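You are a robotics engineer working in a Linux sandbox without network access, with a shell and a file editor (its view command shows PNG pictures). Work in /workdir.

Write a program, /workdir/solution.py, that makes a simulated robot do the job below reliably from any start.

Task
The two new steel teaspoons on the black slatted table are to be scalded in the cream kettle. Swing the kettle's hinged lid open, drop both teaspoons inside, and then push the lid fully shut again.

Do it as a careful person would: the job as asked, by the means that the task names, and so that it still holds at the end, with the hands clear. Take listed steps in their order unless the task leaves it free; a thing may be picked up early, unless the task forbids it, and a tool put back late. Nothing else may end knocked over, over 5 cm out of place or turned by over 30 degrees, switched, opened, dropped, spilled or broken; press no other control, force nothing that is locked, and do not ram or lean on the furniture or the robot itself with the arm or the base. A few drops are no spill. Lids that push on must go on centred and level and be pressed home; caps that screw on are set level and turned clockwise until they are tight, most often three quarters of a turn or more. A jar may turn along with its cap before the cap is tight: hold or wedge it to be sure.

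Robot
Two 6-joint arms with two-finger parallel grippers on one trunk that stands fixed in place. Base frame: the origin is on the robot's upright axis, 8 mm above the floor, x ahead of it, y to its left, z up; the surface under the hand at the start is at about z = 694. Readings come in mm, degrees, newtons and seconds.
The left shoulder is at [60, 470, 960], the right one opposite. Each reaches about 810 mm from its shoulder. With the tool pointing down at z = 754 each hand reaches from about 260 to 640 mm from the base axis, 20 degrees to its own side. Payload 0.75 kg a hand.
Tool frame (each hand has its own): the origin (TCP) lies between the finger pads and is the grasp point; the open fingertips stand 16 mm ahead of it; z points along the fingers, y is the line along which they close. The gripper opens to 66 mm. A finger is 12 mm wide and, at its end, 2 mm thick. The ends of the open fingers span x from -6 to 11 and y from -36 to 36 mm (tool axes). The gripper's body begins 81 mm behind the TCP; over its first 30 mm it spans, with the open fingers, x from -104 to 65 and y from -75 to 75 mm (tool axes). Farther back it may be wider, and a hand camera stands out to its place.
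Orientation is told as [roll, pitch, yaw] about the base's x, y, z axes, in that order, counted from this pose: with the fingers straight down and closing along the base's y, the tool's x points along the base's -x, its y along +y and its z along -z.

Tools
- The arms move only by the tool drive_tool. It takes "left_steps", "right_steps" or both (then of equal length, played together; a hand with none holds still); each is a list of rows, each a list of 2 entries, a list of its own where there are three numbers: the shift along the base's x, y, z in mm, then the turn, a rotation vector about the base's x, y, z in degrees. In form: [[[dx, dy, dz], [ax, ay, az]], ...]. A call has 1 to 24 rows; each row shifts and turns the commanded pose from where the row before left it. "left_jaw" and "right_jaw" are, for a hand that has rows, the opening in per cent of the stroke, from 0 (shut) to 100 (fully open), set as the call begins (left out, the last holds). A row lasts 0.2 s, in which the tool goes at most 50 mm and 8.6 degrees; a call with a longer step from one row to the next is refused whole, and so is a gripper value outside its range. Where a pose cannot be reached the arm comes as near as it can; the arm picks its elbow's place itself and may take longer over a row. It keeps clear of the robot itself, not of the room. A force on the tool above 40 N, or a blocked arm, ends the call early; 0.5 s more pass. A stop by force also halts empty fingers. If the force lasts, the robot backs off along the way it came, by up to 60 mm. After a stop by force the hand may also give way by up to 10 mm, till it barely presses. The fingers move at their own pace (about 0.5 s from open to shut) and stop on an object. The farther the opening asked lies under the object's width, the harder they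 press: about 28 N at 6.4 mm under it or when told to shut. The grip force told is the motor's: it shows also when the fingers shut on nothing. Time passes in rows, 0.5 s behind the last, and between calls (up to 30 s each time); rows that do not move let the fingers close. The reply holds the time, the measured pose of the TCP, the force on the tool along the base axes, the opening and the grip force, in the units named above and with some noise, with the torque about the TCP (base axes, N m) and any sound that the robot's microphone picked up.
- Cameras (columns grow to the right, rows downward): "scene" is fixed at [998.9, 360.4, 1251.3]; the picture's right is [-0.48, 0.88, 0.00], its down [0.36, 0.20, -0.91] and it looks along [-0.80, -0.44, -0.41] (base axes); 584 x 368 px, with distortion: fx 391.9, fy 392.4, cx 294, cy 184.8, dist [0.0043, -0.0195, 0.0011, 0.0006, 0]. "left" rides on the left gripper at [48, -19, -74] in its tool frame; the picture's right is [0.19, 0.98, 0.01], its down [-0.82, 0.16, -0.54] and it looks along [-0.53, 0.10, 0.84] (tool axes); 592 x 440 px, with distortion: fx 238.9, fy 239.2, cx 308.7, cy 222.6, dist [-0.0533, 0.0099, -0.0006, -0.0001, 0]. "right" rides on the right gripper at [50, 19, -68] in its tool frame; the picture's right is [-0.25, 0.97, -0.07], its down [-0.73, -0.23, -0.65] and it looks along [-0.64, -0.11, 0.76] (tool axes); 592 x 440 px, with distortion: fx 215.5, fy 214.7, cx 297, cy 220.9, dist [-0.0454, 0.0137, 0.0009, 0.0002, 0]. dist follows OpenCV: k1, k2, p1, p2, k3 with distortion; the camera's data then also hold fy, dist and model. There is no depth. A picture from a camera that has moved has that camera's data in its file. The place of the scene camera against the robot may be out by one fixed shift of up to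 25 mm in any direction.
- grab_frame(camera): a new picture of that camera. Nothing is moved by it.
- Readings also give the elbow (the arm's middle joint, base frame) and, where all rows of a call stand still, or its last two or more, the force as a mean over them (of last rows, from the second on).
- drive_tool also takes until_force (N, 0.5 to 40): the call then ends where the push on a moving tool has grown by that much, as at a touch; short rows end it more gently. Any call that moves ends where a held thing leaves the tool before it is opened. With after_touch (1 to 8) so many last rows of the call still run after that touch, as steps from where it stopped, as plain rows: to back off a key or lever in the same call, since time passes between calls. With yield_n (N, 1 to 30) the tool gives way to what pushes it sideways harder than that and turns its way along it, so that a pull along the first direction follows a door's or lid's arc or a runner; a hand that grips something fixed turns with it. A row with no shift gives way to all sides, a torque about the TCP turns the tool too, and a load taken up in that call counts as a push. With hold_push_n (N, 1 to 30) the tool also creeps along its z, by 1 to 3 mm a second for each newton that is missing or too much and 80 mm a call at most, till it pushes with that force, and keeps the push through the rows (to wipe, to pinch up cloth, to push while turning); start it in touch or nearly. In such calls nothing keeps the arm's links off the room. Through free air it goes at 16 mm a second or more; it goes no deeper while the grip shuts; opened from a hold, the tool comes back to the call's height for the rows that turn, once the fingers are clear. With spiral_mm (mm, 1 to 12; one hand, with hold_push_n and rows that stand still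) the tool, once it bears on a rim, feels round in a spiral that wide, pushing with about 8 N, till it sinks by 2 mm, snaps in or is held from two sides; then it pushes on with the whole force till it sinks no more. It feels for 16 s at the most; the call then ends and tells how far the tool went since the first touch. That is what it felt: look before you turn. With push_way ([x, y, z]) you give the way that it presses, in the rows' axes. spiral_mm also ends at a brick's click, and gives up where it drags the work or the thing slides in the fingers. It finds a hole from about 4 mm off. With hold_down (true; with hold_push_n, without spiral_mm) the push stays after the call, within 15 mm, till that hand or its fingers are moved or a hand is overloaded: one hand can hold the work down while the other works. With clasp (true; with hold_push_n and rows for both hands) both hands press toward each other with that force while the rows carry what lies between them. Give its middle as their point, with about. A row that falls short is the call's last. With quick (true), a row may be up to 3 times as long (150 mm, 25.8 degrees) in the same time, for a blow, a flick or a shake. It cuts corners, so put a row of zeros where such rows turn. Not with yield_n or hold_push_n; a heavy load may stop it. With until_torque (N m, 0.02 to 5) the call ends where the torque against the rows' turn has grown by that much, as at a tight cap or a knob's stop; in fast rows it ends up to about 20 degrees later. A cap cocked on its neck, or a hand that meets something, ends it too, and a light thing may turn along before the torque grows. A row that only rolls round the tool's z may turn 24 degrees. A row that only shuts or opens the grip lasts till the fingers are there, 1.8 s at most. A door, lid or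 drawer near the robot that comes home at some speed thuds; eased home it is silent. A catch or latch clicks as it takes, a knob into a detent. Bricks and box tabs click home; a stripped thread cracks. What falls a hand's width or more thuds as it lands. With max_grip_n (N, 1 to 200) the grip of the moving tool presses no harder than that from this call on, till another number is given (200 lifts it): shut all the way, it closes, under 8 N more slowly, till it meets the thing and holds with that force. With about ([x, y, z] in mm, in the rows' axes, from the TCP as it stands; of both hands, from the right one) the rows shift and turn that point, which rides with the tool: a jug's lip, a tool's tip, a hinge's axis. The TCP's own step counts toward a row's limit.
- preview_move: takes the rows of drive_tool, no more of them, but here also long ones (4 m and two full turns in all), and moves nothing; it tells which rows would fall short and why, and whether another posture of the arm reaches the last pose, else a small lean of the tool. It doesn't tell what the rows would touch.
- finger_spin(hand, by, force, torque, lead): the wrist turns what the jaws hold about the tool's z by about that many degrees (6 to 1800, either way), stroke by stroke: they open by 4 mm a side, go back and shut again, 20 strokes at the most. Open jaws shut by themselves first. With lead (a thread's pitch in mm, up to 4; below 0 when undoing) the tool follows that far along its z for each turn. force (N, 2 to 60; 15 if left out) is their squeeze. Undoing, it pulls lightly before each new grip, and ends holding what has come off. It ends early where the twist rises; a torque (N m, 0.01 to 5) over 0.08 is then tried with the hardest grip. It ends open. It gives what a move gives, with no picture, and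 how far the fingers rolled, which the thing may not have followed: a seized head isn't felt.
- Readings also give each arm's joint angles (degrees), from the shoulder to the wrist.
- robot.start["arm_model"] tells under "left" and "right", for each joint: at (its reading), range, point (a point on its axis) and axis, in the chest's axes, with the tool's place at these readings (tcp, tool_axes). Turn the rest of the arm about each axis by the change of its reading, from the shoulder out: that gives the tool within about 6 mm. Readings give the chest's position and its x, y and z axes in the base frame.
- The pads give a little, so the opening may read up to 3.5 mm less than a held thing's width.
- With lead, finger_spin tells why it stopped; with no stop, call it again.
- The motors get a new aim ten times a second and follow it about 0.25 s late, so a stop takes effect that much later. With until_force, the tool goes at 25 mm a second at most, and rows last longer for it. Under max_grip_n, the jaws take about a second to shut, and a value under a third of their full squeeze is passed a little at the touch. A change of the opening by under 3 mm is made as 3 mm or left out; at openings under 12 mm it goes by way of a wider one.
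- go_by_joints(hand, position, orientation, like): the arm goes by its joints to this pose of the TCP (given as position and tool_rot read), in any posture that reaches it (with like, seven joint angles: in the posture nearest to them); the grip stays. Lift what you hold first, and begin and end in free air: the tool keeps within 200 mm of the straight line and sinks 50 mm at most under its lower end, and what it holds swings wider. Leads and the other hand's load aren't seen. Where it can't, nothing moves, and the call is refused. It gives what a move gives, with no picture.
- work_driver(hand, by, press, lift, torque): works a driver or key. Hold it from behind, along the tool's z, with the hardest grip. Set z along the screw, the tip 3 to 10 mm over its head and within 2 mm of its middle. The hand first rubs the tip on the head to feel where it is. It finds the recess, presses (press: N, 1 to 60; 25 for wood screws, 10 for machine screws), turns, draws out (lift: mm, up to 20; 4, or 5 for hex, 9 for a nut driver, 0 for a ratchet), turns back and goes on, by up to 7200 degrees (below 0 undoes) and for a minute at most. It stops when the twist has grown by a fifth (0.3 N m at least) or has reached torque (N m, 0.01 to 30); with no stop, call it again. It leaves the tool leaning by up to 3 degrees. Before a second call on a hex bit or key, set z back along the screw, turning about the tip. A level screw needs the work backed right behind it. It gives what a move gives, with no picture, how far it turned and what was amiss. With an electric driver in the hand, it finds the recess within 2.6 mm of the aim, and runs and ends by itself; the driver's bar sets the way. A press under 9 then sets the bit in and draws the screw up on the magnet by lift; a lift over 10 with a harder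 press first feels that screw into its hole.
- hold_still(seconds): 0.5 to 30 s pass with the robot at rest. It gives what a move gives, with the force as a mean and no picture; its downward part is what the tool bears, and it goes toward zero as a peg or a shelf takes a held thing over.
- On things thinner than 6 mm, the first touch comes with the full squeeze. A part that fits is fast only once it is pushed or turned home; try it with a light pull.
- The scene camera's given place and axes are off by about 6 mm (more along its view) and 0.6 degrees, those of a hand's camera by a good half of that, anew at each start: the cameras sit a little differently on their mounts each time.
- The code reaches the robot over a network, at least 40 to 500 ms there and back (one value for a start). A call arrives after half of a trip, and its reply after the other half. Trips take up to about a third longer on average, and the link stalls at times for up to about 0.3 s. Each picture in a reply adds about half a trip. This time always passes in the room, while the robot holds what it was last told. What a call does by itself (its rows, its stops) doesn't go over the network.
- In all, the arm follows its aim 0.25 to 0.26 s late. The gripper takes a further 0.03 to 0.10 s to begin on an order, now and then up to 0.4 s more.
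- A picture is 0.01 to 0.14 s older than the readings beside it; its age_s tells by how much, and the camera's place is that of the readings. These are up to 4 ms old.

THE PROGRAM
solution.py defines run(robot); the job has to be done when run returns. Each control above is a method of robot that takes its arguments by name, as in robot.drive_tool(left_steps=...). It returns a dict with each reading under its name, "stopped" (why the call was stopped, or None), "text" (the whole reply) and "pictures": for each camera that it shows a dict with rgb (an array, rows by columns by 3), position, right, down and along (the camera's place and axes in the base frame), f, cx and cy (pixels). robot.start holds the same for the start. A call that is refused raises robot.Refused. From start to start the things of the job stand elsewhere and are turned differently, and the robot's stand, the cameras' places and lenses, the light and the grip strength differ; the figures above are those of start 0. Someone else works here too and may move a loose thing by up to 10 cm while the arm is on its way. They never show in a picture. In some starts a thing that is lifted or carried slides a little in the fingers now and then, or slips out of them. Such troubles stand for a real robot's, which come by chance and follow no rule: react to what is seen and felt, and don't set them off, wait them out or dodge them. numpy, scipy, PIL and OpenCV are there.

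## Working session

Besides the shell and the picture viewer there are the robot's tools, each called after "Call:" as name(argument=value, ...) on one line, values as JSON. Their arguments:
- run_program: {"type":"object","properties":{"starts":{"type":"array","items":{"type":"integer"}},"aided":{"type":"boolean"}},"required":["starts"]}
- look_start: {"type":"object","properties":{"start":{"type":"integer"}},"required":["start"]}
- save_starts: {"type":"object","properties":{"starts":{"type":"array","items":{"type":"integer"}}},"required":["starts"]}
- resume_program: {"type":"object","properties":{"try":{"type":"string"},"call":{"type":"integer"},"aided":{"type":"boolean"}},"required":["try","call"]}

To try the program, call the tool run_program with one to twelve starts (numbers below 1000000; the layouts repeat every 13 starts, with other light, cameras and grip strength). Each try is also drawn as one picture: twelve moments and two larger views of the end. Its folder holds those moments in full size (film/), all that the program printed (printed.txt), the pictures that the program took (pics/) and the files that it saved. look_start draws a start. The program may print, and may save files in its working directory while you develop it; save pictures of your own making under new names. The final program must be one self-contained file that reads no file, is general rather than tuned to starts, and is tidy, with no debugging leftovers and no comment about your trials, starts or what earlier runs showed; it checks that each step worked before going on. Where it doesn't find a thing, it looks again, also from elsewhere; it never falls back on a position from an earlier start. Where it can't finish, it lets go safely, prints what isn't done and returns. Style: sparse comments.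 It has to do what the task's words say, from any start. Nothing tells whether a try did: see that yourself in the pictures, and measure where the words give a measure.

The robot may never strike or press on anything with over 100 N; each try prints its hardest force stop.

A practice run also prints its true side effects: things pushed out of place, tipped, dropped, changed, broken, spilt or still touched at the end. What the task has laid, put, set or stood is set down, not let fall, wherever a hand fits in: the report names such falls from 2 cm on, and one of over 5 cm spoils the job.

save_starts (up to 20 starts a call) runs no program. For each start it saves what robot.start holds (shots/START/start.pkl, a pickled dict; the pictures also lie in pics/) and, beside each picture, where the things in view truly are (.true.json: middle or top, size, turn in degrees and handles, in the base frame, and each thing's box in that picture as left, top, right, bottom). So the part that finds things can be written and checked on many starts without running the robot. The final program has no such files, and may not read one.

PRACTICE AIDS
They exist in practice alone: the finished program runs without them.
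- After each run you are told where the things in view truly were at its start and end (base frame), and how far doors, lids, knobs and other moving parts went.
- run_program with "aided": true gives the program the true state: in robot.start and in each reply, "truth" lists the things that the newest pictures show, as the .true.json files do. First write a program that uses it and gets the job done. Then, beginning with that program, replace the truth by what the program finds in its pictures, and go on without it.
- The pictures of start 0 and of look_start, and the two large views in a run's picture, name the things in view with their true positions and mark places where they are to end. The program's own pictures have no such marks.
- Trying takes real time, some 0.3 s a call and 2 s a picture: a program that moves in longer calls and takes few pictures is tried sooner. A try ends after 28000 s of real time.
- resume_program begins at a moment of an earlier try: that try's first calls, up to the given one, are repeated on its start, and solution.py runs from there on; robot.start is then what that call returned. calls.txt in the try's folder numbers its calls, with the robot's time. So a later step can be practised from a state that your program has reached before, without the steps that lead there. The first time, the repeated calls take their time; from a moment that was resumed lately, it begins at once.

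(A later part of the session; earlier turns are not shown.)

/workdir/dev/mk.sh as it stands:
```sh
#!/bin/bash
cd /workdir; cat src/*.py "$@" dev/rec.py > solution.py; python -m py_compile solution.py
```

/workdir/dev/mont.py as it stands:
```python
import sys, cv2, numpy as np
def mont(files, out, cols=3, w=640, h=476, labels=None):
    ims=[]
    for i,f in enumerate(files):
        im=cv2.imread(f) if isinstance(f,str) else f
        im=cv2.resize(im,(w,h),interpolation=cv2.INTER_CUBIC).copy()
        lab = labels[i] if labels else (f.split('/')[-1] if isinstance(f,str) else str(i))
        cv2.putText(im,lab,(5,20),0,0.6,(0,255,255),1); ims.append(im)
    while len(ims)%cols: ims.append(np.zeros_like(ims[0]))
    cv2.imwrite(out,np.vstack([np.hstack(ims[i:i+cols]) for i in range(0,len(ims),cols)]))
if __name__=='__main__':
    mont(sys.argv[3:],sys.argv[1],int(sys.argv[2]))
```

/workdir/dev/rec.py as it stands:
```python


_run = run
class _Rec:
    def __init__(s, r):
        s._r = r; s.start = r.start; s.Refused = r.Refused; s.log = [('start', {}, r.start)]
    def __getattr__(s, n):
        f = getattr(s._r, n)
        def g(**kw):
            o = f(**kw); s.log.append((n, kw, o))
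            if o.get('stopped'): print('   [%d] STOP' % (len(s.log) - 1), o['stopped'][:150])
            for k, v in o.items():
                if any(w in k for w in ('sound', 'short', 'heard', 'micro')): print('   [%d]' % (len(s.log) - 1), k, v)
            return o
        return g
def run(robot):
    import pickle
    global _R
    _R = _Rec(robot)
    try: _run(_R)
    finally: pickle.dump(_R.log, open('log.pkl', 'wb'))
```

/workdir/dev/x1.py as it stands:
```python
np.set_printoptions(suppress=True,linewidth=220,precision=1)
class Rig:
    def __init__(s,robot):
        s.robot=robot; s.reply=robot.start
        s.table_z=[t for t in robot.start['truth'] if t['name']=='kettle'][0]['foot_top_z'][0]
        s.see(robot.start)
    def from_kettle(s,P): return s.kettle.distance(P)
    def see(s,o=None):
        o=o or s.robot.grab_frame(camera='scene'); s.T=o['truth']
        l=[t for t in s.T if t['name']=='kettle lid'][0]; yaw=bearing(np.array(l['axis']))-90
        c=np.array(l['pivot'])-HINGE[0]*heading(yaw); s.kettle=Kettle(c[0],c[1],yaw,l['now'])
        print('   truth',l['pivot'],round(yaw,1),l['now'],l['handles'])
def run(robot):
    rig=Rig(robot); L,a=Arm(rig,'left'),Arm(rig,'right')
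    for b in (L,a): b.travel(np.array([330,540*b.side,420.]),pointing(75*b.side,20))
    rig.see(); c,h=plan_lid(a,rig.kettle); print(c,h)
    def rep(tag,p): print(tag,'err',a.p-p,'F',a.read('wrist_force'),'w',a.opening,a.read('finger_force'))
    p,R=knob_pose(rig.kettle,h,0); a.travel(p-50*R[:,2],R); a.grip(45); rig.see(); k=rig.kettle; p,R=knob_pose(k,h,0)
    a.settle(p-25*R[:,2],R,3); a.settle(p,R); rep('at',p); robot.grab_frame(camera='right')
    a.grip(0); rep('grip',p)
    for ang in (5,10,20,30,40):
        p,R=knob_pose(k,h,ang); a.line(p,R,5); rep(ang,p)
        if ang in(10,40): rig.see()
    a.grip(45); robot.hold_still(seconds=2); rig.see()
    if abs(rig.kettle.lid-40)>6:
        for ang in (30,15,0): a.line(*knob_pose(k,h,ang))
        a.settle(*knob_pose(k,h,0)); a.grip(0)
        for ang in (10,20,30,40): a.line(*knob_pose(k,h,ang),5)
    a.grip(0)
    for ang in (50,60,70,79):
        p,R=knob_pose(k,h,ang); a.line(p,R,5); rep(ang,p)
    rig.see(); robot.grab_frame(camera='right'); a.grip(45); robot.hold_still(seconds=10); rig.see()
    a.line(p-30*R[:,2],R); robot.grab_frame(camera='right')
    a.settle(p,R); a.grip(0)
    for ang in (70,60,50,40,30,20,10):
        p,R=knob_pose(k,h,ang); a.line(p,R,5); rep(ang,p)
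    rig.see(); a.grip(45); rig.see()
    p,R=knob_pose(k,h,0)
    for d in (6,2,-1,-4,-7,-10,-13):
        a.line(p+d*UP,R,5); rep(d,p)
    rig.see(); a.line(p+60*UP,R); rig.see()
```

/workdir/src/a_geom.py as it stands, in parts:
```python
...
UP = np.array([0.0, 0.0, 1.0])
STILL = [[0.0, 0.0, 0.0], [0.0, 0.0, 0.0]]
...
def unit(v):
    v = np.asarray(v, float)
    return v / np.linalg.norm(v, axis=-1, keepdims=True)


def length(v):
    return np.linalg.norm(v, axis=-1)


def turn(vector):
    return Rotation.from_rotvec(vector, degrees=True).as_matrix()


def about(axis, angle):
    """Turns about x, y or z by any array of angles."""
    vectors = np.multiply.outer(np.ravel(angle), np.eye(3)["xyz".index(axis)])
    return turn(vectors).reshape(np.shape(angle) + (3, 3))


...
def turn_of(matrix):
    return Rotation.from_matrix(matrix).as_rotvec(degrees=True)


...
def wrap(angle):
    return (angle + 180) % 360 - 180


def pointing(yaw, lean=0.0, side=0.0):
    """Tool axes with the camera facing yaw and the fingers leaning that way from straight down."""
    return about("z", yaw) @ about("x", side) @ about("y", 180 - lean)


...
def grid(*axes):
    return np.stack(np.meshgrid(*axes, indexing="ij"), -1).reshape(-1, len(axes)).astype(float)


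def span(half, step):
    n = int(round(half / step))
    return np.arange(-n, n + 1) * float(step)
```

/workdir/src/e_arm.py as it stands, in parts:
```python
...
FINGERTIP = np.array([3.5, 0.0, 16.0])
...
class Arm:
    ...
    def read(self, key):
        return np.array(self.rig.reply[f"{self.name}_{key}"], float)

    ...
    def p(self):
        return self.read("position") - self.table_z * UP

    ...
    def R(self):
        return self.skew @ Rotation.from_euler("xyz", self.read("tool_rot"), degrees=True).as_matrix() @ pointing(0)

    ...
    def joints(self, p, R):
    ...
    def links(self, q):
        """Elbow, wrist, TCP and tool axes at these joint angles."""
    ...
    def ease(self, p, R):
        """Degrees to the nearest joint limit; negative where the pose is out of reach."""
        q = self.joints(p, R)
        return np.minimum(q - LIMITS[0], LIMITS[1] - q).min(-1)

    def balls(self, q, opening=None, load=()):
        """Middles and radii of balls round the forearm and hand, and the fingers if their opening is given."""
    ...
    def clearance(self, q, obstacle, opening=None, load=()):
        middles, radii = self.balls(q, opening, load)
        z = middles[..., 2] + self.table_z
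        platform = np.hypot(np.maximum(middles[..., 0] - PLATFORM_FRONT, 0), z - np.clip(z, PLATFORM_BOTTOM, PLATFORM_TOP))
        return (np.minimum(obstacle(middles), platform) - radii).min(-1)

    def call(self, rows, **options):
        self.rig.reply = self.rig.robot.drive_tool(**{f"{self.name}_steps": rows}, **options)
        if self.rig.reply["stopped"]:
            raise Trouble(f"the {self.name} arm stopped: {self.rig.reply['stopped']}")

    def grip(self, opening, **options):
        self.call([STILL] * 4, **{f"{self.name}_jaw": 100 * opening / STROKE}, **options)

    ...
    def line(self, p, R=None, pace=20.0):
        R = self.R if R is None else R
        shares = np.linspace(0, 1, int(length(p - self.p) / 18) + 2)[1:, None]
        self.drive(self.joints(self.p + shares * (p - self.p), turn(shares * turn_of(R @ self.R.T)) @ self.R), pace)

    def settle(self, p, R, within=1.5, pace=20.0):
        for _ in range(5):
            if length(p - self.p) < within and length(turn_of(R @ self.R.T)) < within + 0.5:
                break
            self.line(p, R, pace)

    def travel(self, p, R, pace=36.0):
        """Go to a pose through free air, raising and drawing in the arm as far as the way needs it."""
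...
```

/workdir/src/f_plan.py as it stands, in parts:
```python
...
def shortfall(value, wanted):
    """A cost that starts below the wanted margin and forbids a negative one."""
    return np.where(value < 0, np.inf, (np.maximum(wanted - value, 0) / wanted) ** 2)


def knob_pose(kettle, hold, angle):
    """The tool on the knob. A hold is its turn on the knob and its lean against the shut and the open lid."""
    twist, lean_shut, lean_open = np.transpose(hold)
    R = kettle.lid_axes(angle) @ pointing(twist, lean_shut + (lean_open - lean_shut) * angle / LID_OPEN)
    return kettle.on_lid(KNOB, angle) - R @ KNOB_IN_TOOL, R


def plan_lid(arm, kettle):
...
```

```bash
cd /workdir && python - <<'E'
s=open('dev/x1.py').read()
open('dev/x0.py','w').write(s[:s.index('def run(')].replace("print('   truth'","s.quiet or print('   truth'").replace("class Rig:","class Rig:\n    quiet=False"))
E
cat > dev/x2.py <<'E'
def run(robot):
    rig=Rig(robot); L,a=Arm(rig,'left'),Arm(rig,'right')
    for b in (L,a): b.travel(np.array([330,540*b.side,420.]),pointing(75*b.side,20))
    k=rig.kettle; R=k.R@pointing(0)
    def at(x,y,z): k=rig.kettle; return k.p+k.R@[x,y,z]-R@FINGERTIP
    def tip(): k=rig.kettle; return (a.p+a.R@FINGERTIP-k.p)@k.R
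    a.travel(at(-60,0,270),R); a.grip(0); rig.see()
    for x,y in ((-14,0),(15,0),(40,0),(-34,0),(-58,0),(-72,0),(-84,0),(-54,24),(90,0),(62,0)):
        a.settle(at(x,y,250),R,2); z0=238 if x==-14 else 218; a.line(at(x,y,z0),R,8)
        out=[]; lag=0
        for i in range(22):
            z=a.p[2]; a.call([[[0,0,-1.5],[0,0,0]]]*2+[STILL]*2); out.append((round(tip()[2],1),round(a.read('wrist_force')[2])))
            lag=lag+3-(z-a.p[2]) if z-a.p[2]<1.5 else 0
            if lag>4: break
        print((x,y),tip(),' '.join('%s/%s'%o for o in out[-7:]))
        if x==-58: robot.grab_frame(camera='right'); rig.see()
        a.line(a.p+(252-tip()[2])*UP,R)
    rig.see(); a.grip(45); p=at(-14,0,215); a.settle(p+30*UP,R,2); a.settle(p,R); a.grip(0)
    def scan(d,n):
        for i in range(n):
            a.call([[list(d),[0,0,0]]]*3+[STILL]*3); print(tip(),a.read('mean force'))
    scan([0,0,2],6); rig.see(); scan([0,0,-2],6); a.grip(45); print('free'); scan([0,0,2],5); scan([0,0,-2],4); a.line(a.p+60*UP,R); rig.see()
E
dev/mk.sh dev/x0.py dev/x2.py
```

```text
(no output)
```

Call:
run_program(starts=[1], aided=true)

```text
start 1: the program ran to its end; ended at 249 s after 167 calls; force stops 0; side effects: kettle was pushed out of place; picture: runs/007_start1/film.png
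truly, at the start (base frame, mm): kettle lid middle [367.0, -168.0, 904.0], turned to -0.0 degrees (shut 0.0, open 82.0); teaspoon middle [359.0, 71.0, 712.0], turned -68.0 degrees; kettle middle [391.0, -154.0, 803.0], turned 32.0 degrees; teaspoon middle [365.0, 280.0, 712.0], turned -1.0 degrees; kettle switch middle [462.0, -223.0, 727.0], turned to -0.0 degrees (shut 0.0, open 14.0)
truly, at the end (base frame, mm): kettle lid middle [322.0, -196.0, 904.0], turned to -0.0 degrees (shut 0.0, open 82.0); teaspoon middle [359.0, 71.0, 712.0], turned -68.0 degrees; kettle middle [348.0, -185.0, 803.0], turned 23.0 degrees; teaspoon middle [365.0, 280.0, 712.0], turned -1.0 degrees; kettle switch middle [407.0, -265.0, 727.0], turned to 0.0 degrees (shut 0.0, open 14.0)
truly, parts that move: kettle lid turns from 0 (shut) to 82 (open) degrees: -0 at the start, -0 to 0.1 on the way, -0 at the end; kettle switch turns from 0 (shut) to 14 (open) degrees: -0 at the start, -0 to -0 on the way, 0 at the end
   truth [416.0, -138.0, 904.0] 31.5 -0.0 [[353.0, -177.0, 927.0]]
   truth [416.0, -138.0, 904.0] 31.5 -0.0 [[353.0, -177.0, 927.0]]
(-14, 0) [-13.9  -0.5 226.4] 234.4/8 231.1/7 228.3/6 226.6/8 226.5/15 226.4/23
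(15, 0) [ 14.2   0.7 206.7] 214.0/7 211.1/8 208.0/6 206.8/13 206.7/20
(40, 0) [ 39.7   1.  203.8] 214.7/7 211.6/6 209.3/7 205.0/7 203.9/12 203.8/16
(-34, 0) [-35.   -1.6 215.4] 215.8/9 215.6/20 215.4/22
(-58, 0) [-57.7   0.9 195. ] 206.9/7 204.3/7 201.3/7 198.5/7 195.2/8 195.2/15 195.0/23
   truth [416.0, -138.0, 904.0] 31.5 -0.0 [[353.0, -177.0, 927.0]]
(-72, 0) [-72.8  -1.6 196.5] 209.9/6 207.0/7 204.0/8 200.7/7 197.1/6 196.5/12 196.5/20
(-84, 0) [-83.8  -1.  196. ] 207.4/7 204.1/6 200.7/7 197.7/6 196.1/9 196.0/20 196.0/24
(-54, 24) [-54.7  22.8 194.9] 206.2/6 203.6/7 200.1/6 197.5/7 196.4/10 195.0/16 194.9/22
(90, 0) [ 91.8  -0.8 191. ] 202.6/6 199.0/4 196.5/6 193.2/6 191.5/11 191.4/14 191.0/18
(62, 0) [ 64.2  -2.2 189.4] 196.3/7 194.3/7 191.7/10 191.4/13 189.4/16 189.4/19 189.4/21
   truth [414.0, -140.0, 904.0] 31.5 -0.0 [[351.0, -179.0, 927.0]]
[-14.3  -1.5 214.1] [-7.6 -8.3 -3.6]
[-15.5  -1.7 215.6] [-11.  -11.6  -9.6]
[-16.3  -1.9 218.3] [ -9.2  -8.9 -13.1]
[-15.6  -1.8 222.5] [ -8.2  -7.9 -14.6]
[-16.1  -1.8 226.1] [ -7.4  -7.1 -16. ]
[-16.2  -1.7 230.1] [ -6.   -5.6 -16.7]
   truth [409.0, -144.0, 906.0] 31.2 0.1 [[350.0, -179.0, 944.0]]
[ -7.2  -0.8 230.1] [ 4.4  4.4 -6.6]
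[ -5.9  -0.5 228. ] [ 7.   6.7 -2.9]
[ -4.9  -0.5 225.9] [9.2 9.2 7.2]
[ -4.1  -0.3 226. ] [ 8.5  9.2 11.8]
[ -3.2   0.  226.1] [ 7.1  7.8 17.4]
[ -1.5   0.2 226.1] [ 5.6  6.2 22.4]
free
[ -5.9  -0.2 217.4] [-7.2 -6.7 -2.9]
[ -7.5  -0.5 219.4] [-8.  -7.6 -6. ]
[ -7.6  -0.6 222.4] [-6.9 -5.9 -7.2]
[ -7.3  -0.3 226.9] [-5.5 -4.4 -8. ]
[ -6.7  -0.4 231.5] [-3.6 -3.4 -8.7]
[ -4.6   0.1 231.2] [8.8 9.  2.5]
[ -5.   -0.1 226.3] [8.6 9.  3.8]
[ -4.4   0.  223.8] [6.2 7.5 4.9]
[ -4.7  -0.2 219.5] [4.9 5.3 5.3]
   truth [375.0, -173.0, 904.0] 23.0 -0.0 [[307.0, -202.0, 927.0]]
```

```bash
cd /workdir && cat > dev/x3.py <<'E'
def from_balls(m,r):
    m=m.reshape(-1,len(r),3); r=np.tile(r,len(m)); m=m.reshape(-1,3)
    return lambda P:(length(P[...,None,:]-m)-r).min(-1)
def run(robot):
    rig=Rig(robot); L,a=Arm(rig,'left'),Arm(rig,'right')
    for b in (L,a): b.travel(np.array([330,540*b.side,420.]),pointing(75*b.side,20))
    rig.see(); k=rig.kettle; c,h=plan_lid(a,k); print(c,h)
    p,R=knob_pose(k,h,0); other=from_balls(*a.balls(a.joints(np.array([p,p-50*R[:,2]]),np.array([R,R])),45))
    spout=abs(wrap(k.yaw-122))>90
    if spout:
        G=grid(np.arange(-180,180,15),np.arange(20,61,10),np.arange(0,360,45)); Rs=pointing(G[:,0],G[:,1])@about('z',G[:,2]); at=np.array([-70,0,196.]); it=FINGERTIP
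    else:
        G=grid(span(60,15),[0,180],span(60,10)); Rs=k.R@about('x',G[:,0])@pointing(G[:,1],G[:,2]); at=np.array([88,0,178.]); it=np.array([3.5,0,2])
    ps=k.p+k.R@at-Rs@it; q=L.joints(ps,Rs)
    cost=shortfall(L.ease(ps,Rs),15)+shortfall(L.clearance(q,other,10)-3,40)+shortfall(L.clearance(q,k.distance)-5,20); i=cost.argmin(); print('hold',spout,G[i],cost[i])
    RL=Rs[i]; L.travel(ps[i]+45*UP,RL); L.grip(0 if spout else 50); a.travel(p-50*R[:,2],R); a.grip(45)
    rig.see(); k=rig.kettle; p,R=knob_pose(k,h,0); pL=k.p+k.R@at-RL@it
    L.settle(pL+18*UP,RL,3); L.settle(pL+(3 if spout else 0)*UP,RL)
    if not spout: L.grip(0)
    a.settle(p-25*R[:,2],R,3); a.settle(p+2*R[:,2],R); a.grip(0)
    def rep(tag): print(tag,'R',a.p-p,a.read('wrist_force'),a.opening,a.read('finger_force'),'L',L.p-pL,L.read('wrist_force'),L.opening)
    rep('grip')
    for i in range(6):
        L.call([[[0,0,-1.5],[0,0,0]]]*2+[STILL]*2); rep('press')
        if i>=2 and L.read('wrist_force')[2]>20: break
    rig.see()
    d=unit(knob_pose(k,h,8)[0]-p)
    for i in range(12):
        a.call([[(1.5*d).tolist(),[0,0,0]]]*2+[STILL]*2); rep('pull')
        if a.p[2]-p[2]>10: break
    rig.see()
    if rig.kettle.lid>2:
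        if not spout: L.grip(50)
        L.line(pL+50*UP-30*RL[:,2],RL); L.travel(np.array([330,540,420.]),pointing(75,20)); rig.see()
        def rep(tag,p): print(tag,'err',a.p-p,'F',a.read('wrist_force'),'w',a.opening)
        for ang in (20,30,40,50,60,70,79):
            p,R=knob_pose(k,h,ang); a.line(p,R,5); rep(ang,p)
        rig.see(); robot.grab_frame(camera='right'); a.grip(45); robot.hold_still(seconds=10); rig.see(); a.grip(0)
        for ang in (70,60,50,40,30,20,10):
            p,R=knob_pose(k,h,ang); a.line(p,R,5); rep(ang,p)
            if ang in(60,30,10): a.grip(45); robot.hold_still(seconds=3); rig.see(); a.grip(0)
        a.grip(45); p,R=knob_pose(k,h,0); a.line(p,R,5)
        for i in range(7):
            a.call([[[0,0,-1.5],[0,0,0]]]*2+[STILL]*2); rep('home',p)
            if a.read('wrist_force')[2]>28: break
        rig.see(); a.line(p+60*UP,R); rig.see()
E
dev/mk.sh dev/x0.py dev/x3.py
```

```text
(no output)
```

Call:
run_program(starts=[5,7,12,0], aided=true)

```text
start 5: the program ran to its end; ended at 68 s after 46 calls; force stops 0; side effects: kettle lid is still touched; picture: runs/008_start5/film.png
truly, at the start (base frame, mm): kettle lid middle [488.0, -12.0, 904.0], turned to -0.0 degrees (shut 0.0, open 82.0); teaspoon middle [318.0, 114.0, 712.0], turned -79.0 degrees; kettle middle [488.0, -40.0, 803.0], turned -90.0 degrees; teaspoon middle [382.0, 246.0, 712.0], turned -74.0 degrees; paper cup middle [488.0, -570.0, 761.0], turned -87.0 degrees; kettle switch middle [391.0, -64.0, 727.0], turned to -0.0 degrees (shut 0.0, open 14.0)
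truly, at the end (base frame, mm): kettle lid middle [485.0, -29.0, 906.0], turned to 0.1 degrees (shut 0.0, open 82.0); teaspoon middle [318.0, 114.0, 712.0], turned -79.0 degrees; kettle middle [484.0, -54.0, 804.0], turned -90.0 degrees; teaspoon middle [382.0, 246.0, 712.0], turned -74.0 degrees; kettle switch middle [387.0, -76.0, 728.0], turned to 0.0 degrees (shut 0.0, open 14.0); sauce ladle sleeve middle [601.0, 193.0, 712.0]; flat brush sleeve middle [684.0, 134.0, 713.0]; laundry brush middle [777.0, 201.0, 741.0], turned 9.0 degrees; laundry brush sleeve middle [775.0, 201.0, 721.0]; oil dish middle [768.0, -172.0, 728.0], turned -120.0 degrees; ladle sleeve middle [797.0, 268.0, 714.0]; burnt milk pan middle [640.0, -429.0, 754.0], turned -108.0 degrees
truly, parts that move: kettle lid turns from 0 (shut) to 82 (open) degrees: -0 at the start, -0 to 0.1 on the way, 0.1 at the end; kettle switch turns from 0 (shut) to 14 (open) degrees: -0 at the start, -0 to -0 on the way, 0 at the end
   truth [488.0, -70.0, 904.0] -90.0 -0.0 [[488.0, 4.0, 927.0]]
   truth [488.0, -70.0, 904.0] -90.0 -0.0 [[488.0, 4.0, 927.0]]
0.21808838253848012 [-15. -30. -10.]
hold True [-105.   40.   45.] 0.0
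   truth [488.0, -70.0, 904.0] -90.0 -0.0 [[488.0, 4.0, 927.0]]
grip R [-0.7 -0.  -0.8] [-15.  -12.   -0.5] 22.1 24.4 L [-0.1 -0.2  2.9] [-17.    8.2  -0.7] 0.0
press R [-0.8 -0.  -0.8] [-15.  -14.    0.2] 22.1 25.1 L [ 0.1 -0.2  2.6] [ 4.2 -2.5  5.7] 0.0
press R [-0.8 -0.  -0.8] [-15.9 -12.9  -0.2] 22.1 25.3 L [ 0.7 -0.1  1.2] [ 4.5 -2.4  5.6] 0.0
press R [-0.8 -0.  -0.8] [-15.7 -12.4   0.1] 22.1 25.0 L [ 0.4  1.  -1.5] [ 2.4 -1.3  5.9] 0.0
press R [-0.9 -0.3 -0.9] [-14.1 -13.2  -0.2] 22.1 25.0 L [ 1.4 -0.  -2.1] [ 3.4 -2.   7.8] 0.0
press R [-0.8 -0.5 -1. ] [-14.1 -11.5   0. ] 22.1 25.0 L [ 1.7 -0.3 -2.3] [ 4.  -2.3  9.9] 0.0
press R [-0.7 -0.8 -1.3] [-13.4 -11.6  -0.9] 22.1 25.0 L [ 1.9 -0.5 -2.5] [ 9.  -3.6 12.7] 0.0
   truth [487.0, -71.0, 904.0] -89.4 0.0 [[486.0, 3.0, 927.0]]
pull R [-0.6 -0.8 -1.3] [-1.1  1.4  0.2] 22.1 25.1 L [ 1.9 -0.5 -2.4] [ 8.7 -3.1 12.7] 0.0
pull R [-0.6 -1.1 -1.3] [-2.1  1.3 -0.2] 22.1 24.8 L [ 1.9 -0.5 -2. ] [ 7.2 -3.5 11.7] 0.0
pull R [-0.7 -1.2 -1.3] [6.4 9.6 0.6] 22.1 24.9 L [ 1.9 -0.6 -2. ] [ 7.5 -2.9 12.3] 0.0
pull R [-1.1 -1.9 -1. ] [10.7 14.2  0.6] 22.1 25.2 L [ 1.6 -1.  -2. ] [ 5.9 -2.9 10.6] 0.0
pull R [-1.7 -3.  -0.9] [12.8 15.1  0.3] 22.1 24.7 L [ 1.3 -1.7 -2.2] [ 5.4 -2.   9.6] 0.0
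pull R [-2.3 -4.2 -0.9] [16.  19.5 -0.3] 22.1 24.8 L [ 1.2 -1.  -3.3] [ 3.6 -1.9  8.7] 0.0
pull R [-3.1 -5.7 -0.9] [ 8.7 12.3 -0.8] 22.1 24.8 L [ 1.6 -0.6 -4.5] [ 4.1 -2.3  8.6] 0.0
pull R [-3.3 -6.2 -0.8] [18.8 20.4  1.6] 22.1 24.9 L [ 1.7 -0.5 -4.8] [ 4.8 -1.9  8.6] 0.0
pull R [-3.7 -8.1 -0.5] [22.7 24.8  0.9] 22.1 25.5 L [ 1.7 -0.3 -5.3] [ 3.4 -3.   8.1] 0.0
pull R [ -3.9 -10.2  -0.3] [12.8 14.6 -2.7] 22.1 25.3 L [ 1.8  0.1 -6.1] [ 4.4 -2.2  6.9] 0.0
pull R [ -4.1 -11.7  -0.3] [11.8 14.  -4.4] 22.1 24.6 L [ 1.8  0.2 -6.3] [ 4.6 -2.   7.2] 0.0
pull R [ -1.9 -16.2   1.5] [ 9.9 10.3 -7.3] 21.8 24.8 L [  1.5   0.9 -10. ] [ 4.4 -2.3  5. ] 0.0
   truth [485.0, -87.0, 904.0] -90.0 0.1 [[485.0, -13.0, 930.0]]

start 7: the program ran to its end; ended at 154 s after 88 calls; force stops 0; side effects: none; picture: runs/008_start7/film.png
truly, at the start (base frame, mm): kettle lid middle [401.0, -64.0, 897.0], turned to -0.0 degrees (shut 0.0, open 82.0); teaspoon middle [297.0, 100.0, 705.0], turned -11.0 degrees; kettle middle [375.0, -54.0, 796.0], turned 160.0 degrees; teaspoon middle [419.0, 200.0, 705.0], turned -106.0 degrees; kettle switch middle [385.0, 45.0, 720.0], turned to -0.0 degrees (shut 0.0, open 14.0)
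truly, at the end (base frame, mm): kettle lid middle [405.0, -79.0, 897.0], turned to -0.0 degrees (shut 0.0, open 82.0); teaspoon middle [297.0, 100.0, 705.0], turned -11.0 degrees; kettle middle [378.0, -70.0, 796.0], turned 162.0 degrees; teaspoon middle [419.0, 200.0, 705.0], turned -106.0 degrees; kettle switch middle [385.0, 29.0, 720.0], turned to 0.0 degrees (shut 0.0, open 14.0); sauce ladle sleeve middle [607.0, 121.0, 705.0]; oil dish middle [631.0, -262.0, 721.0], turned -86.0 degrees; flat brush sleeve middle [684.0, 53.0, 706.0]
truly, parts that move: kettle lid turns from 0 (shut) to 82 (open) degrees: -0 at the start, -0 to 81.9 on the way, -0 at the end; kettle switch turns from 0 (shut) to 14 (open) degrees: -0 at the start, -0 to -0 on the way, 0 at the end
[[418.0, -79.0, 921.0]]
pull R [ 2.4 -2.5 -2.6] [ 2.6 -1.  -3.9] 22.6 32.7 L [ 2.3 -3.9  1.6] [-9.4 14.4 15.9] 24.3
pull R [ 2.1 -2.9 -2.6] [ 8.9  5.8 -2.3] 22.5 32.6 L [ 2.2 -4.   1.6] [-8.5 13.6 16.9] 24.3
pull R [ 1.2 -4.1 -2.5] [ 3.6 -2.  -5.4] 22.5 33.0 L [ 1.3 -4.5  1.7] [-9.  12.7 16.1] 24.3
pull R [ 0.6 -4.8 -1.9] [ 3.3 -2.3 -7.7] 22.7 33.3 L [ 0.8 -4.8  1.7] [-9.5 13.3 16.5] 24.3
pull R [-0.6 -4.8 -1.6] [ 5.8  0.  -7.4] 22.7 33.5 L [ 0.3 -5.1  1.7] [-9.7 13.  15.4] 24.3
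pull R [-1.8 -5.  -0.7] [ 5.3 -1.4 -9.5] 22.7 33.0 L [-0.7 -5.6  1.4] [-9.9 12.9 14.8] 24.2
pull R [-2.7 -5.4 -0.2] [  3.5  -3.8 -13.8] 22.7 33.2 L [-1.6 -5.9  1.1] [-10.1  13.3  14.8] 24.1
pull R [-3.9 -5.3  0.3] [  5.5  -2.  -13.9] 22.7 33.3 L [-2.3 -6.3  1.2] [-9.5 12.5 15.5] 24.1
pull R [-7.2 -3.3 10. ] [ 6.5  2.  -7.8] 22.7 33.4 L [-1.9 -6.4  1. ] [-8.1 10.1 14.4] 24.0
   truth [342.0, -61.0, 898.0] -195.7 8.0 [[408.0, -80.0, 934.0]]
   truth [340.0, -57.0, 898.0] -195.7 10.2 [[405.0, -76.0, 937.0]]
20 err [-0.3 -0.4  5.6] F [11.1 16.1  3.2] w 22.7
30 err [0.  0.4 2.1] F [ 8.7 12.   0.9] w 22.7
40 err [-2.   1.3  2.6] F [5.1 7.2 1.8] w 22.7
50 err [-5.2  0.5  3.2] F [2.1 4.3 4.6] w 22.7
60 err [-2.8 -0.2  1.2] F [1.6 3.7 6.5] w 22.7
70 err [-3.2  0.1  1.1] F [1.  4.4 8.8] w 22.7
79 err [-4.5  0.9  0.4] F [ -1.5 -11.1  10. ] w 22.7
   truth [347.0, -63.0, 897.0] -197.5 79.4 [[338.0, -61.0, 975.0]]
   truth [347.0, -63.0, 897.0] -197.5 81.9 [[335.0, -60.0, 974.0]]
70 err [-2.5 -0.  -7.2] F [-3.6  0.9 -5.9] w 21.3
60 err [-0.5 -0.7 -6.8] F [-2.8  2.  -9.2] w 21.3
   truth [350.0, -61.0, 897.0] -198.1 2.9 [[419.0, -83.0, 924.0]]
50 err [0.4 0.9 0.7] F [-0.1  1.1 -6.6] w 0.0
40 err [0.3 1.4 0.7] F [-0.6  1.2 -7.1] w 0.0
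30 err [1.8 2.8 4.5] F [ 0.2  4.  -5.9] w 0.0
   truth [350.0, -61.0, 897.0] -198.1 2.9 [[419.0, -83.0, 924.0]]
20 err [1.  1.6 8.9] F [-10.3 -16.7  -2.5] w 0.0
10 err [1.3 0.7 4.5] F [ -8.1 -11.   -2.1] w 0.0
   truth [350.0, -61.0, 897.0] -198.1 2.9 [[419.0, -83.0, 924.0]]
home err [1.6 1.3 2.4] F [-12.4 -14.   -1.4] w 45.5
home err [2.4 2.4 1.2] F [1.9 1.7 4.7] w 45.5
home err [ 2.8  2.9 -0.2] F [1.9 1.6 4.7] w 45.5
home err [ 3.   3.1 -2.7] F [1.6 3.1 5.6] w 45.5
home err [ 2.9  3.2 -5.9] F [1.8 3.6 6.1] w 45.5
home err [ 3.1  3.3 -6.3] F [2.  2.8 7.9] w 45.7
   [85] heard click
home err [ 3.3  3.2 -9.4] F [ 6.7  8.3 12.4] w 45.6
   truth [350.0, -61.0, 897.0] -198.1 -0.0 [[420.0, -83.0, 921.0]]
   truth [350.0, -61.0, 897.0] -198.1 -0.0 [[420.0, -83.0, 921.0]]

start 12: the program ran to its end; ended at 67 s after 41 calls; force stops 0; side effects: kettle is still touched; kettle lid is still touched; picture: runs/008_start12/film.png
truly, at the start (base frame, mm): kettle lid middle [409.0, -189.0, 903.0], turned to -0.0 degrees (shut 0.0, open 82.0); teaspoon middle [392.0, 54.0, 712.0], turned -32.0 degrees; kettle middle [409.0, -217.0, 802.0], turned -89.0 degrees; teaspoon middle [353.0, 176.0, 712.0], turned 26.0 degrees; kettle switch middle [313.0, -242.0, 726.0], turned to -0.0 degrees (shut 0.0, open 14.0); paper cup middle [375.0, -591.0, 761.0], turned -105.0 degrees; burnt milk pan middle [605.0, -540.0, 754.0], turned -43.0 degrees
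truly, at the end (base frame, mm): kettle lid middle [402.0, -198.0, 903.0], turned to 0.2 degrees (shut 0.0, open 82.0); teaspoon middle [392.0, 54.0, 712.0], turned -32.0 degrees; kettle middle [402.0, -226.0, 802.0], turned -89.0 degrees; teaspoon middle [353.0, 176.0, 712.0], turned 26.0 degrees; kettle switch middle [305.0, -251.0, 726.0], turned to 0.0 degrees (shut 0.0, open 14.0); oil dish middle [681.0, -260.0, 727.0], turned -75.0 degrees; sauce ladle sleeve middle [635.0, 104.0, 711.0]; flat brush sleeve middle [709.0, 34.0, 712.0]; burnt milk pan middle [605.0, -540.0, 754.0], turned -43.0 degrees; paper cup middle [375.0, -591.0, 761.0], turned -105.0 degrees
truly, parts that move: kettle lid turns from 0 (shut) to 82 (open) degrees: -0 at the start, -0 to 0.2 on the way, 0.2 at the end; kettle switch turns from 0 (shut) to 14 (open) degrees: -0 at the start, -0 to -0 on the way, 0 at the end
   truth [409.0, -247.0, 903.0] -89.4 -0.0 [[408.0, -173.0, 927.0]]
   truth [409.0, -247.0, 903.0] -89.4 -0.0 [[408.0, -173.0, 927.0]]
0.0 [0. 0. 0.]
hold True [-90.  60.  45.] 0.0
   truth [409.0, -247.0, 903.0] -89.4 -0.0 [[408.0, -173.0, 927.0]]
grip R [ 0.2 -1.1 -2.8] [-7.1 -6.1  2.6] 22.7 32.9 L [ 0.4 -0.7  3.1] [-6.2  9.5  3.1] 0.0
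press R [ 0.2 -1.1 -2.8] [-6.3 -5.5  2.4] 22.7 33.0 L [ 0.3 -1.8  3.6] [-0.4  1.4  5.1] 0.0
press R [ 0.2 -1.1 -2.8] [-7.8 -5.3  1.5] 22.7 33.0 L [ 0.4 -2.   2.3] [0.3 2.3 5.3] 0.0
press R [ 0.3 -1.1 -2.8] [-7.6 -5.7  3.1] 22.7 33.5 L [ 0.6 -2.5  2.3] [-3.   5.5  7.3] 0.0
press R [ 0.3 -1.1 -2.8] [-6.1 -6.5  0.8] 22.7 32.7 L [ 1.  -2.9  2.1] [ 3.9 -0.5  8.2] 0.0
press R [ 0.3 -1.2 -2.8] [-5.9 -7.   0.5] 22.7 33.5 L [ 1.1 -3.   2. ] [-4.2  8.1 10.6] 0.0
press R [ 0.6 -1.5 -2.9] [-8.1 -6.7  1.8] 22.7 32.9 L [ 1.5 -3.3  2. ] [-6.2 12.  11.6] 0.0
   truth [410.0, -247.0, 903.0] -89.4 -0.0 [[409.0, -173.0, 927.0]]
pull R [ 0.6 -1.5 -2.8] [-7.  -6.7 -1.9] 22.7 33.3 L [ 1.5 -3.4  2. ] [-7.  12.3 11. ] 0.0
pull R [ 0.5 -1.6 -2.8] [-3.3 -2.6 -2.1] 22.7 33.1 L [ 1.5 -3.4  2. ] [-7.9 11.  11.9] 0.0
pull R [ 0.2 -2.1 -2.7] [-1.2  0.4 -3.8] 22.7 33.0 L [ 1.2 -3.9  2. ] [-8.   9.2 11.5] 0.0
pull R [-0.2 -2.9 -2.7] [ 4.7  5.2 -4.3] 22.7 33.6 L [ 0.9 -4.3  2.2] [-6.2  8.5 10.6] 0.0
pull R [-1.1 -4.  -2.6] [ 4.9  8.3 -6.9] 22.7 32.7 L [-0.1 -5.4  2. ] [-5.1  7.1 11.3] 0.0
pull R [-1.9 -4.9 -2.8] [  1.2   4.8 -11.2] 22.7 32.8 L [-0.9 -5.9  2.2] [-5.2  6.6 10.7] 0.0
pull R [-2.6 -5.9 -2.6] [ 7.1  9.  -9.7] 22.7 33.5 L [-1.4 -6.3  2.3] [-5.5  4.3 10.1] 0.0
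pull R [-3.3 -6.7 -2.4] [  0.8   4.  -15.1] 22.7 33.1 L [-1.9 -6.7  2.3] [-4.4  4.  10.3] 0.0
pull R [-4.  -7.3 -2.4] [  6.4   9.8 -14.2] 22.7 32.8 L [-2.4 -7.1  2.3] [-5.8  3.5 10.7] 0.0
pull R [-5.  -8.9 -2.1] [  4.3   8.4 -16.8] 22.7 33.1 L [-3.7 -8.   2.3] [-5.2  2.8  9.8] 0.0
pull R [ -6.4 -10.   -2.2] [  2.4   9.1 -19.7] 22.7 33.2 L [-4.7 -8.8  2.2] [-4.9  2.3  9.1] 0.0
pull R [ -6.8 -10.6  -1.9] [  0.4   8.5 -21.1] 22.7 33.4 L [-5.6 -9.5  2.4] [-5.1  1.5  9.3] 0.0
   truth [402.0, -256.0, 903.0] -89.4 0.2 [[401.0, -182.0, 927.0]]

start 0: the program crashed; ended at 33 s after 13 calls; force stops 1, the hardest at 40 N; side effects: none; picture: runs/008_start0/film.png
truly, at the start (base frame, mm): kettle lid middle [456.0, -113.0, 893.0], turned to -0.0 degrees (shut 0.0, open 82.0); teaspoon middle [457.0, 121.0, 701.0], turned 3.0 degrees; kettle middle [441.0, -90.0, 792.0], turned 123.0 degrees; teaspoon middle [329.0, 269.0, 701.0], turned 35.0 degrees; kettle switch middle [509.0, -17.0, 716.0], turned to -0.0 degrees (shut 0.0, open 14.0)
truly, at the end (base frame, mm): kettle lid middle [454.0, -138.0, 893.0], turned to -0.0 degrees (shut 0.0, open 82.0); teaspoon middle [457.0, 121.0, 701.0], turned 3.0 degrees; kettle middle [435.0, -117.0, 792.0], turned 133.0 degrees; teaspoon middle [329.0, 269.0, 701.0], turned 35.0 degrees; kettle switch middle [490.0, -34.0, 716.0], turned to 0.0 degrees (shut 0.0, open 14.0); burnt milk pan middle [674.0, -377.0, 743.0], turned -118.0 degrees; sauce ladle sleeve middle [622.0, 222.0, 701.0]; oil dish middle [778.0, -144.0, 717.0], turned -140.0 degrees; flat brush sleeve middle [707.0, 165.0, 702.0]
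truly, parts that move: kettle lid turns from 0 (shut) to 82 (open) degrees: -0 at the start, -0 to -0 on the way, -0 at the end; kettle switch turns from 0 (shut) to 14 (open) degrees: -0 at the start, -0 to -0 on the way, 0 at the end
   truth [425.0, -65.0, 893.0] -236.8 -0.0 [[466.0, -127.0, 916.0]]
   truth [425.0, -65.0, 893.0] -236.8 -0.0 [[466.0, -127.0, 916.0]]
0.26348743579064277 [-30.  10.  50.]
hold False [-60.   0. -50.] 0.0
   truth [416.0, -79.0, 893.0] -230.3 -0.0 [[464.0, -136.0, 916.0]]
   [13] STOP stopped in row 3 (left hand): the force on the tool passed its limit at 40 N (the readings are from after the stop); the commanded pose is now the mea
Traceback (most recent call last):
  File "solution.py", line 570, in run
    try: _run(_R)
         ~~~~^^^^
  File "solution.py", line 522, in run
    L.settle(pL+18*UP,RL,3); L.settle(pL+(3 if spout else 0)*UP,RL)
    ~~~~~~~~^^^^^^^^^^^^^^^
  File "solution.py", line 445, in settle
    self.line(p, R, pace)
    ~~~~~~~~~^^^^^^^^^^^^
  File "solution.py", line 439, in line
    self.drive(self.joints(self.p + shares * (p - self.p), turn(shares * turn_of(R @ self.R.T)) @ self.R), pace)
    ~~~~~~~~~~^^^^^^^^^^^^^^^^^^^^^^^^^^^^^^^^^^^^^^^^^^^^^^^^^^^^^^^^^^^^^^^^^^^^^^^^^^^^^^^^^^^^^^^^^^^^^^^^^^
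  File "solution.py", line 433, in drive
    self.call(rows[i:i + 24])
    ~~~~~~~~~^^^^^^^^^^^^^^^^
  File "solution.py", line 406, in call
    raise Trouble(f"the {self.name} arm stopped: {self.rig.reply['stopped']}")
<run_path>.Trouble: the left arm stopped: stopped in row 3 (left hand): the force on the tool passed its limit at 40 N (the readings are from after the stop); the commanded pose is now the measured one
```

```bash
cd /workdir/dev && cat > t12.py <<'E'
from lib import *
class O: pass
for run in ('006_start12','006_start0','007_start1','008_start5','008_start7','008_start12'):
  log=pickle.load(open(f'/workdir/runs/{run}/log.pkl','rb'))
  for h in ('right','left'):
    d=log[0][2]; rig=O(); rig.robot=O(); rig.robot.start=d; rig.reply=d; rig.table_z=0; a=Arm(rig,h); p,R=a.p,a.R; E=[];T=[];M=[];Q=[]
    for n,kw,o in log:
        if h+'_steps' not in kw: continue
        for d,w in kw[h+'_steps']: p=p+d; R=turn(w)@R
        rig.reply=o; q=a.q; P,RR=a.links(q+np.eye(6)*.01)[2:]
        J=np.hstack([(P-a.p)/1000/np.radians(.01),turn_of(RR@a.R.T)/.01])
        T.append(-J@np.r_[a.read('wrist_force'),a.read('wrist_torque')]); E.append(np.radians(a.joints(p,R)-q)); Q.append(q)
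    if len(T)<15: continue
    T0=np.array(T); m=np.abs(np.diff(Q,axis=0)).max(1)<8; E=np.diff(E,axis=0)[m]; T=np.diff(T,axis=0)[m]
    K=(E*T).sum(0)/(E*E).sum(0); print(run,h,m.sum(),K.round(),'r',[round(np.corrcoef(E[:,j],T[:,j])[0,1],2).item() for j in range(6)],'tau70',np.percentile(np.abs(T0),70,axis=0))
E
python t12.py; head -20 ../runs/008_start7/printed.txt
```

```text
006_start12 right 27 [ -34.  121.  351.   -4. -109.    3.] r [-0.2, 0.62, 0.82, -0.03, -0.28, 0.21] tau70 [0.61 2.28 4.94 0.68 2.99 0.05]
006_start0 right 50 [206. 102. 348.   8.  36.   3.] r [0.56, 0.58, 0.51, 0.07, 0.06, 0.22] tau70 [1.12 2.78 5.44 0.52 3.84 0.03]
007_start1 right 144 [ 82. 167. 434.  -9. -63.   5.] r [0.37, 0.71, 0.87, -0.06, -0.2, 0.26] tau70 [0.29 3.18 5.06 0.15 1.5  0.03]
008_start5 right 22 [-93. -44. 470.   4. 260.  -0.] r [-0.28, -0.25, 0.57, 0.04, 0.34, -0.0] tau70 [0.89 2.28 5.96 0.38 5.09 0.16]
008_start5 left 15 [ 365.   76.  529.    6. -423.   -1.] r [0.43, 0.38, 0.67, -0.01, -0.64, -0.05] tau70 [2.04 3.11 4.15 0.7  3.51 0.05]
008_start7 right 36 [165. 144. 429. -18. 102.  18.] r [0.44, 0.52, 0.59, -0.17, 0.24, 0.69] tau70 [1.11 3.26 3.64 0.65 1.95 0.06]
008_start7 left 13 [136. 220. 304.  28.  93.   6.] r [0.31, 0.89, 0.91, 0.17, 0.64, 0.71] tau70 [0.94 3.93 1.9  0.45 1.04 0.19]
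008_start12 right 20 [ 85. 162. 311.  18.  79.   6.] r [0.54, 0.84, 0.75, 0.06, 0.16, 0.37] tau70 [1.06 3.48 2.76 0.34 2.17 0.05]
008_start12 left 11 [-128.  176.  236.   53.  342.    7.] r [-0.29, 0.9, 0.41, 0.52, 0.6, 0.69] tau70 [1.19 3.96 3.34 0.56 1.79 0.08]
   truth [347.0, -44.0, 897.0] -199.9 -0.0 [[417.0, -69.0, 921.0]]
   truth [347.0, -44.0, 897.0] -199.9 -0.0 [[417.0, -69.0, 921.0]]
0.030272372852154526 [-165.   10.   10.]
hold False [ 60. 180.  20.] 0.0015464074675610236
   truth [345.0, -48.0, 897.0] -197.5 -0.0 [[416.0, -71.0, 921.0]]
grip R [-0.3  0.2 -2.6] [ 2.4  4.2 -0.2] 22.5 33.1 L [-0.3 -1.6  2.7] [-4.   4.4  2.5] 24.3
press R [ 0.  -0.1 -2.6] [7.  7.8 0.1] 22.6 32.9 L [ 0.1 -1.8  2.6] [-4.1  6.3  5.9] 24.3
press R [ 0.6 -0.7 -2.5] [5.8 6.5 0.2] 22.5 32.7 L [ 0.5 -1.9  2.3] [-7.3  9.3 10.1] 24.3
press R [ 1.  -1.4 -2.6] [ 6.9  5.6 -0.1] 22.6 33.3 L [ 1.3 -2.6  2. ] [-5.2  7.4 11. ] 24.3
press R [ 1.3 -1.6 -2.6] [ 6.6  6.  -0.7] 22.6 32.8 L [ 1.6 -2.9  1.8] [-8.  12.4 15.1] 24.3
press R [ 1.9 -1.9 -2.7] [7.2 7.3 0. ] 22.6 33.2 L [ 1.7 -3.2  2.1] [-9.  12.3 15.1] 24.3
press R [ 2.4 -2.4 -2.6] [8.1 6.5 0.7] 22.6 33.2 L [ 2.3 -3.8  1.6] [-8.3 14.4 16.2] 24.3
   truth [347.0, -59.0, 897.0] -195.7 0.2 [[418.0, -79.0, 921.0]]
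pull R [ 2.4 -2.5 -2.6] [ 2.6 -1.  -3.9] 22.6 32.7 L [ 2.3 -3.9  1.6] [-9.4 14.4 15.9] 24.3
pull R [ 2.1 -2.9 -2.6] [ 8.9  5.8 -2.3] 22.5 32.6 L [ 2.2 -4.   1.6] [-8.5 13.6 16.9] 24.3
pull R [ 1.2 -4.1 -2.5] [ 3.6 -2.  -5.4] 22.5 33.0 L [ 1.3 -4.5  1.7] [-9.  12.7 16.1] 24.3
pull R [ 0.6 -4.8 -1.9] [ 3.3 -2.3 -7.7] 22.7 33.3 L [ 0.8 -4.8  1.7] [-9.5 13.3 16.5] 24.3
pull R [-0.6 -4.8 -1.6] [ 5.8  0.  -7.4] 22.7 33.5 L [ 0.3 -5.1  1.7] [-9.7 13.  15.4] 24.3
pull R [-1.8 -5.  -0.7] [ 5.3 -1.4 -9.5] 22.7 33.0 L [-0.7 -5.6  1.4] [-9.9 12.9 14.8] 24.2
pull R [-2.7 -5.4 -0.2] [  3.5  -3.8 -13.8] 22.7 33.2 L [-1.6 -5.9  1.1] [-10.1  13.3  14.8] 24.1
```

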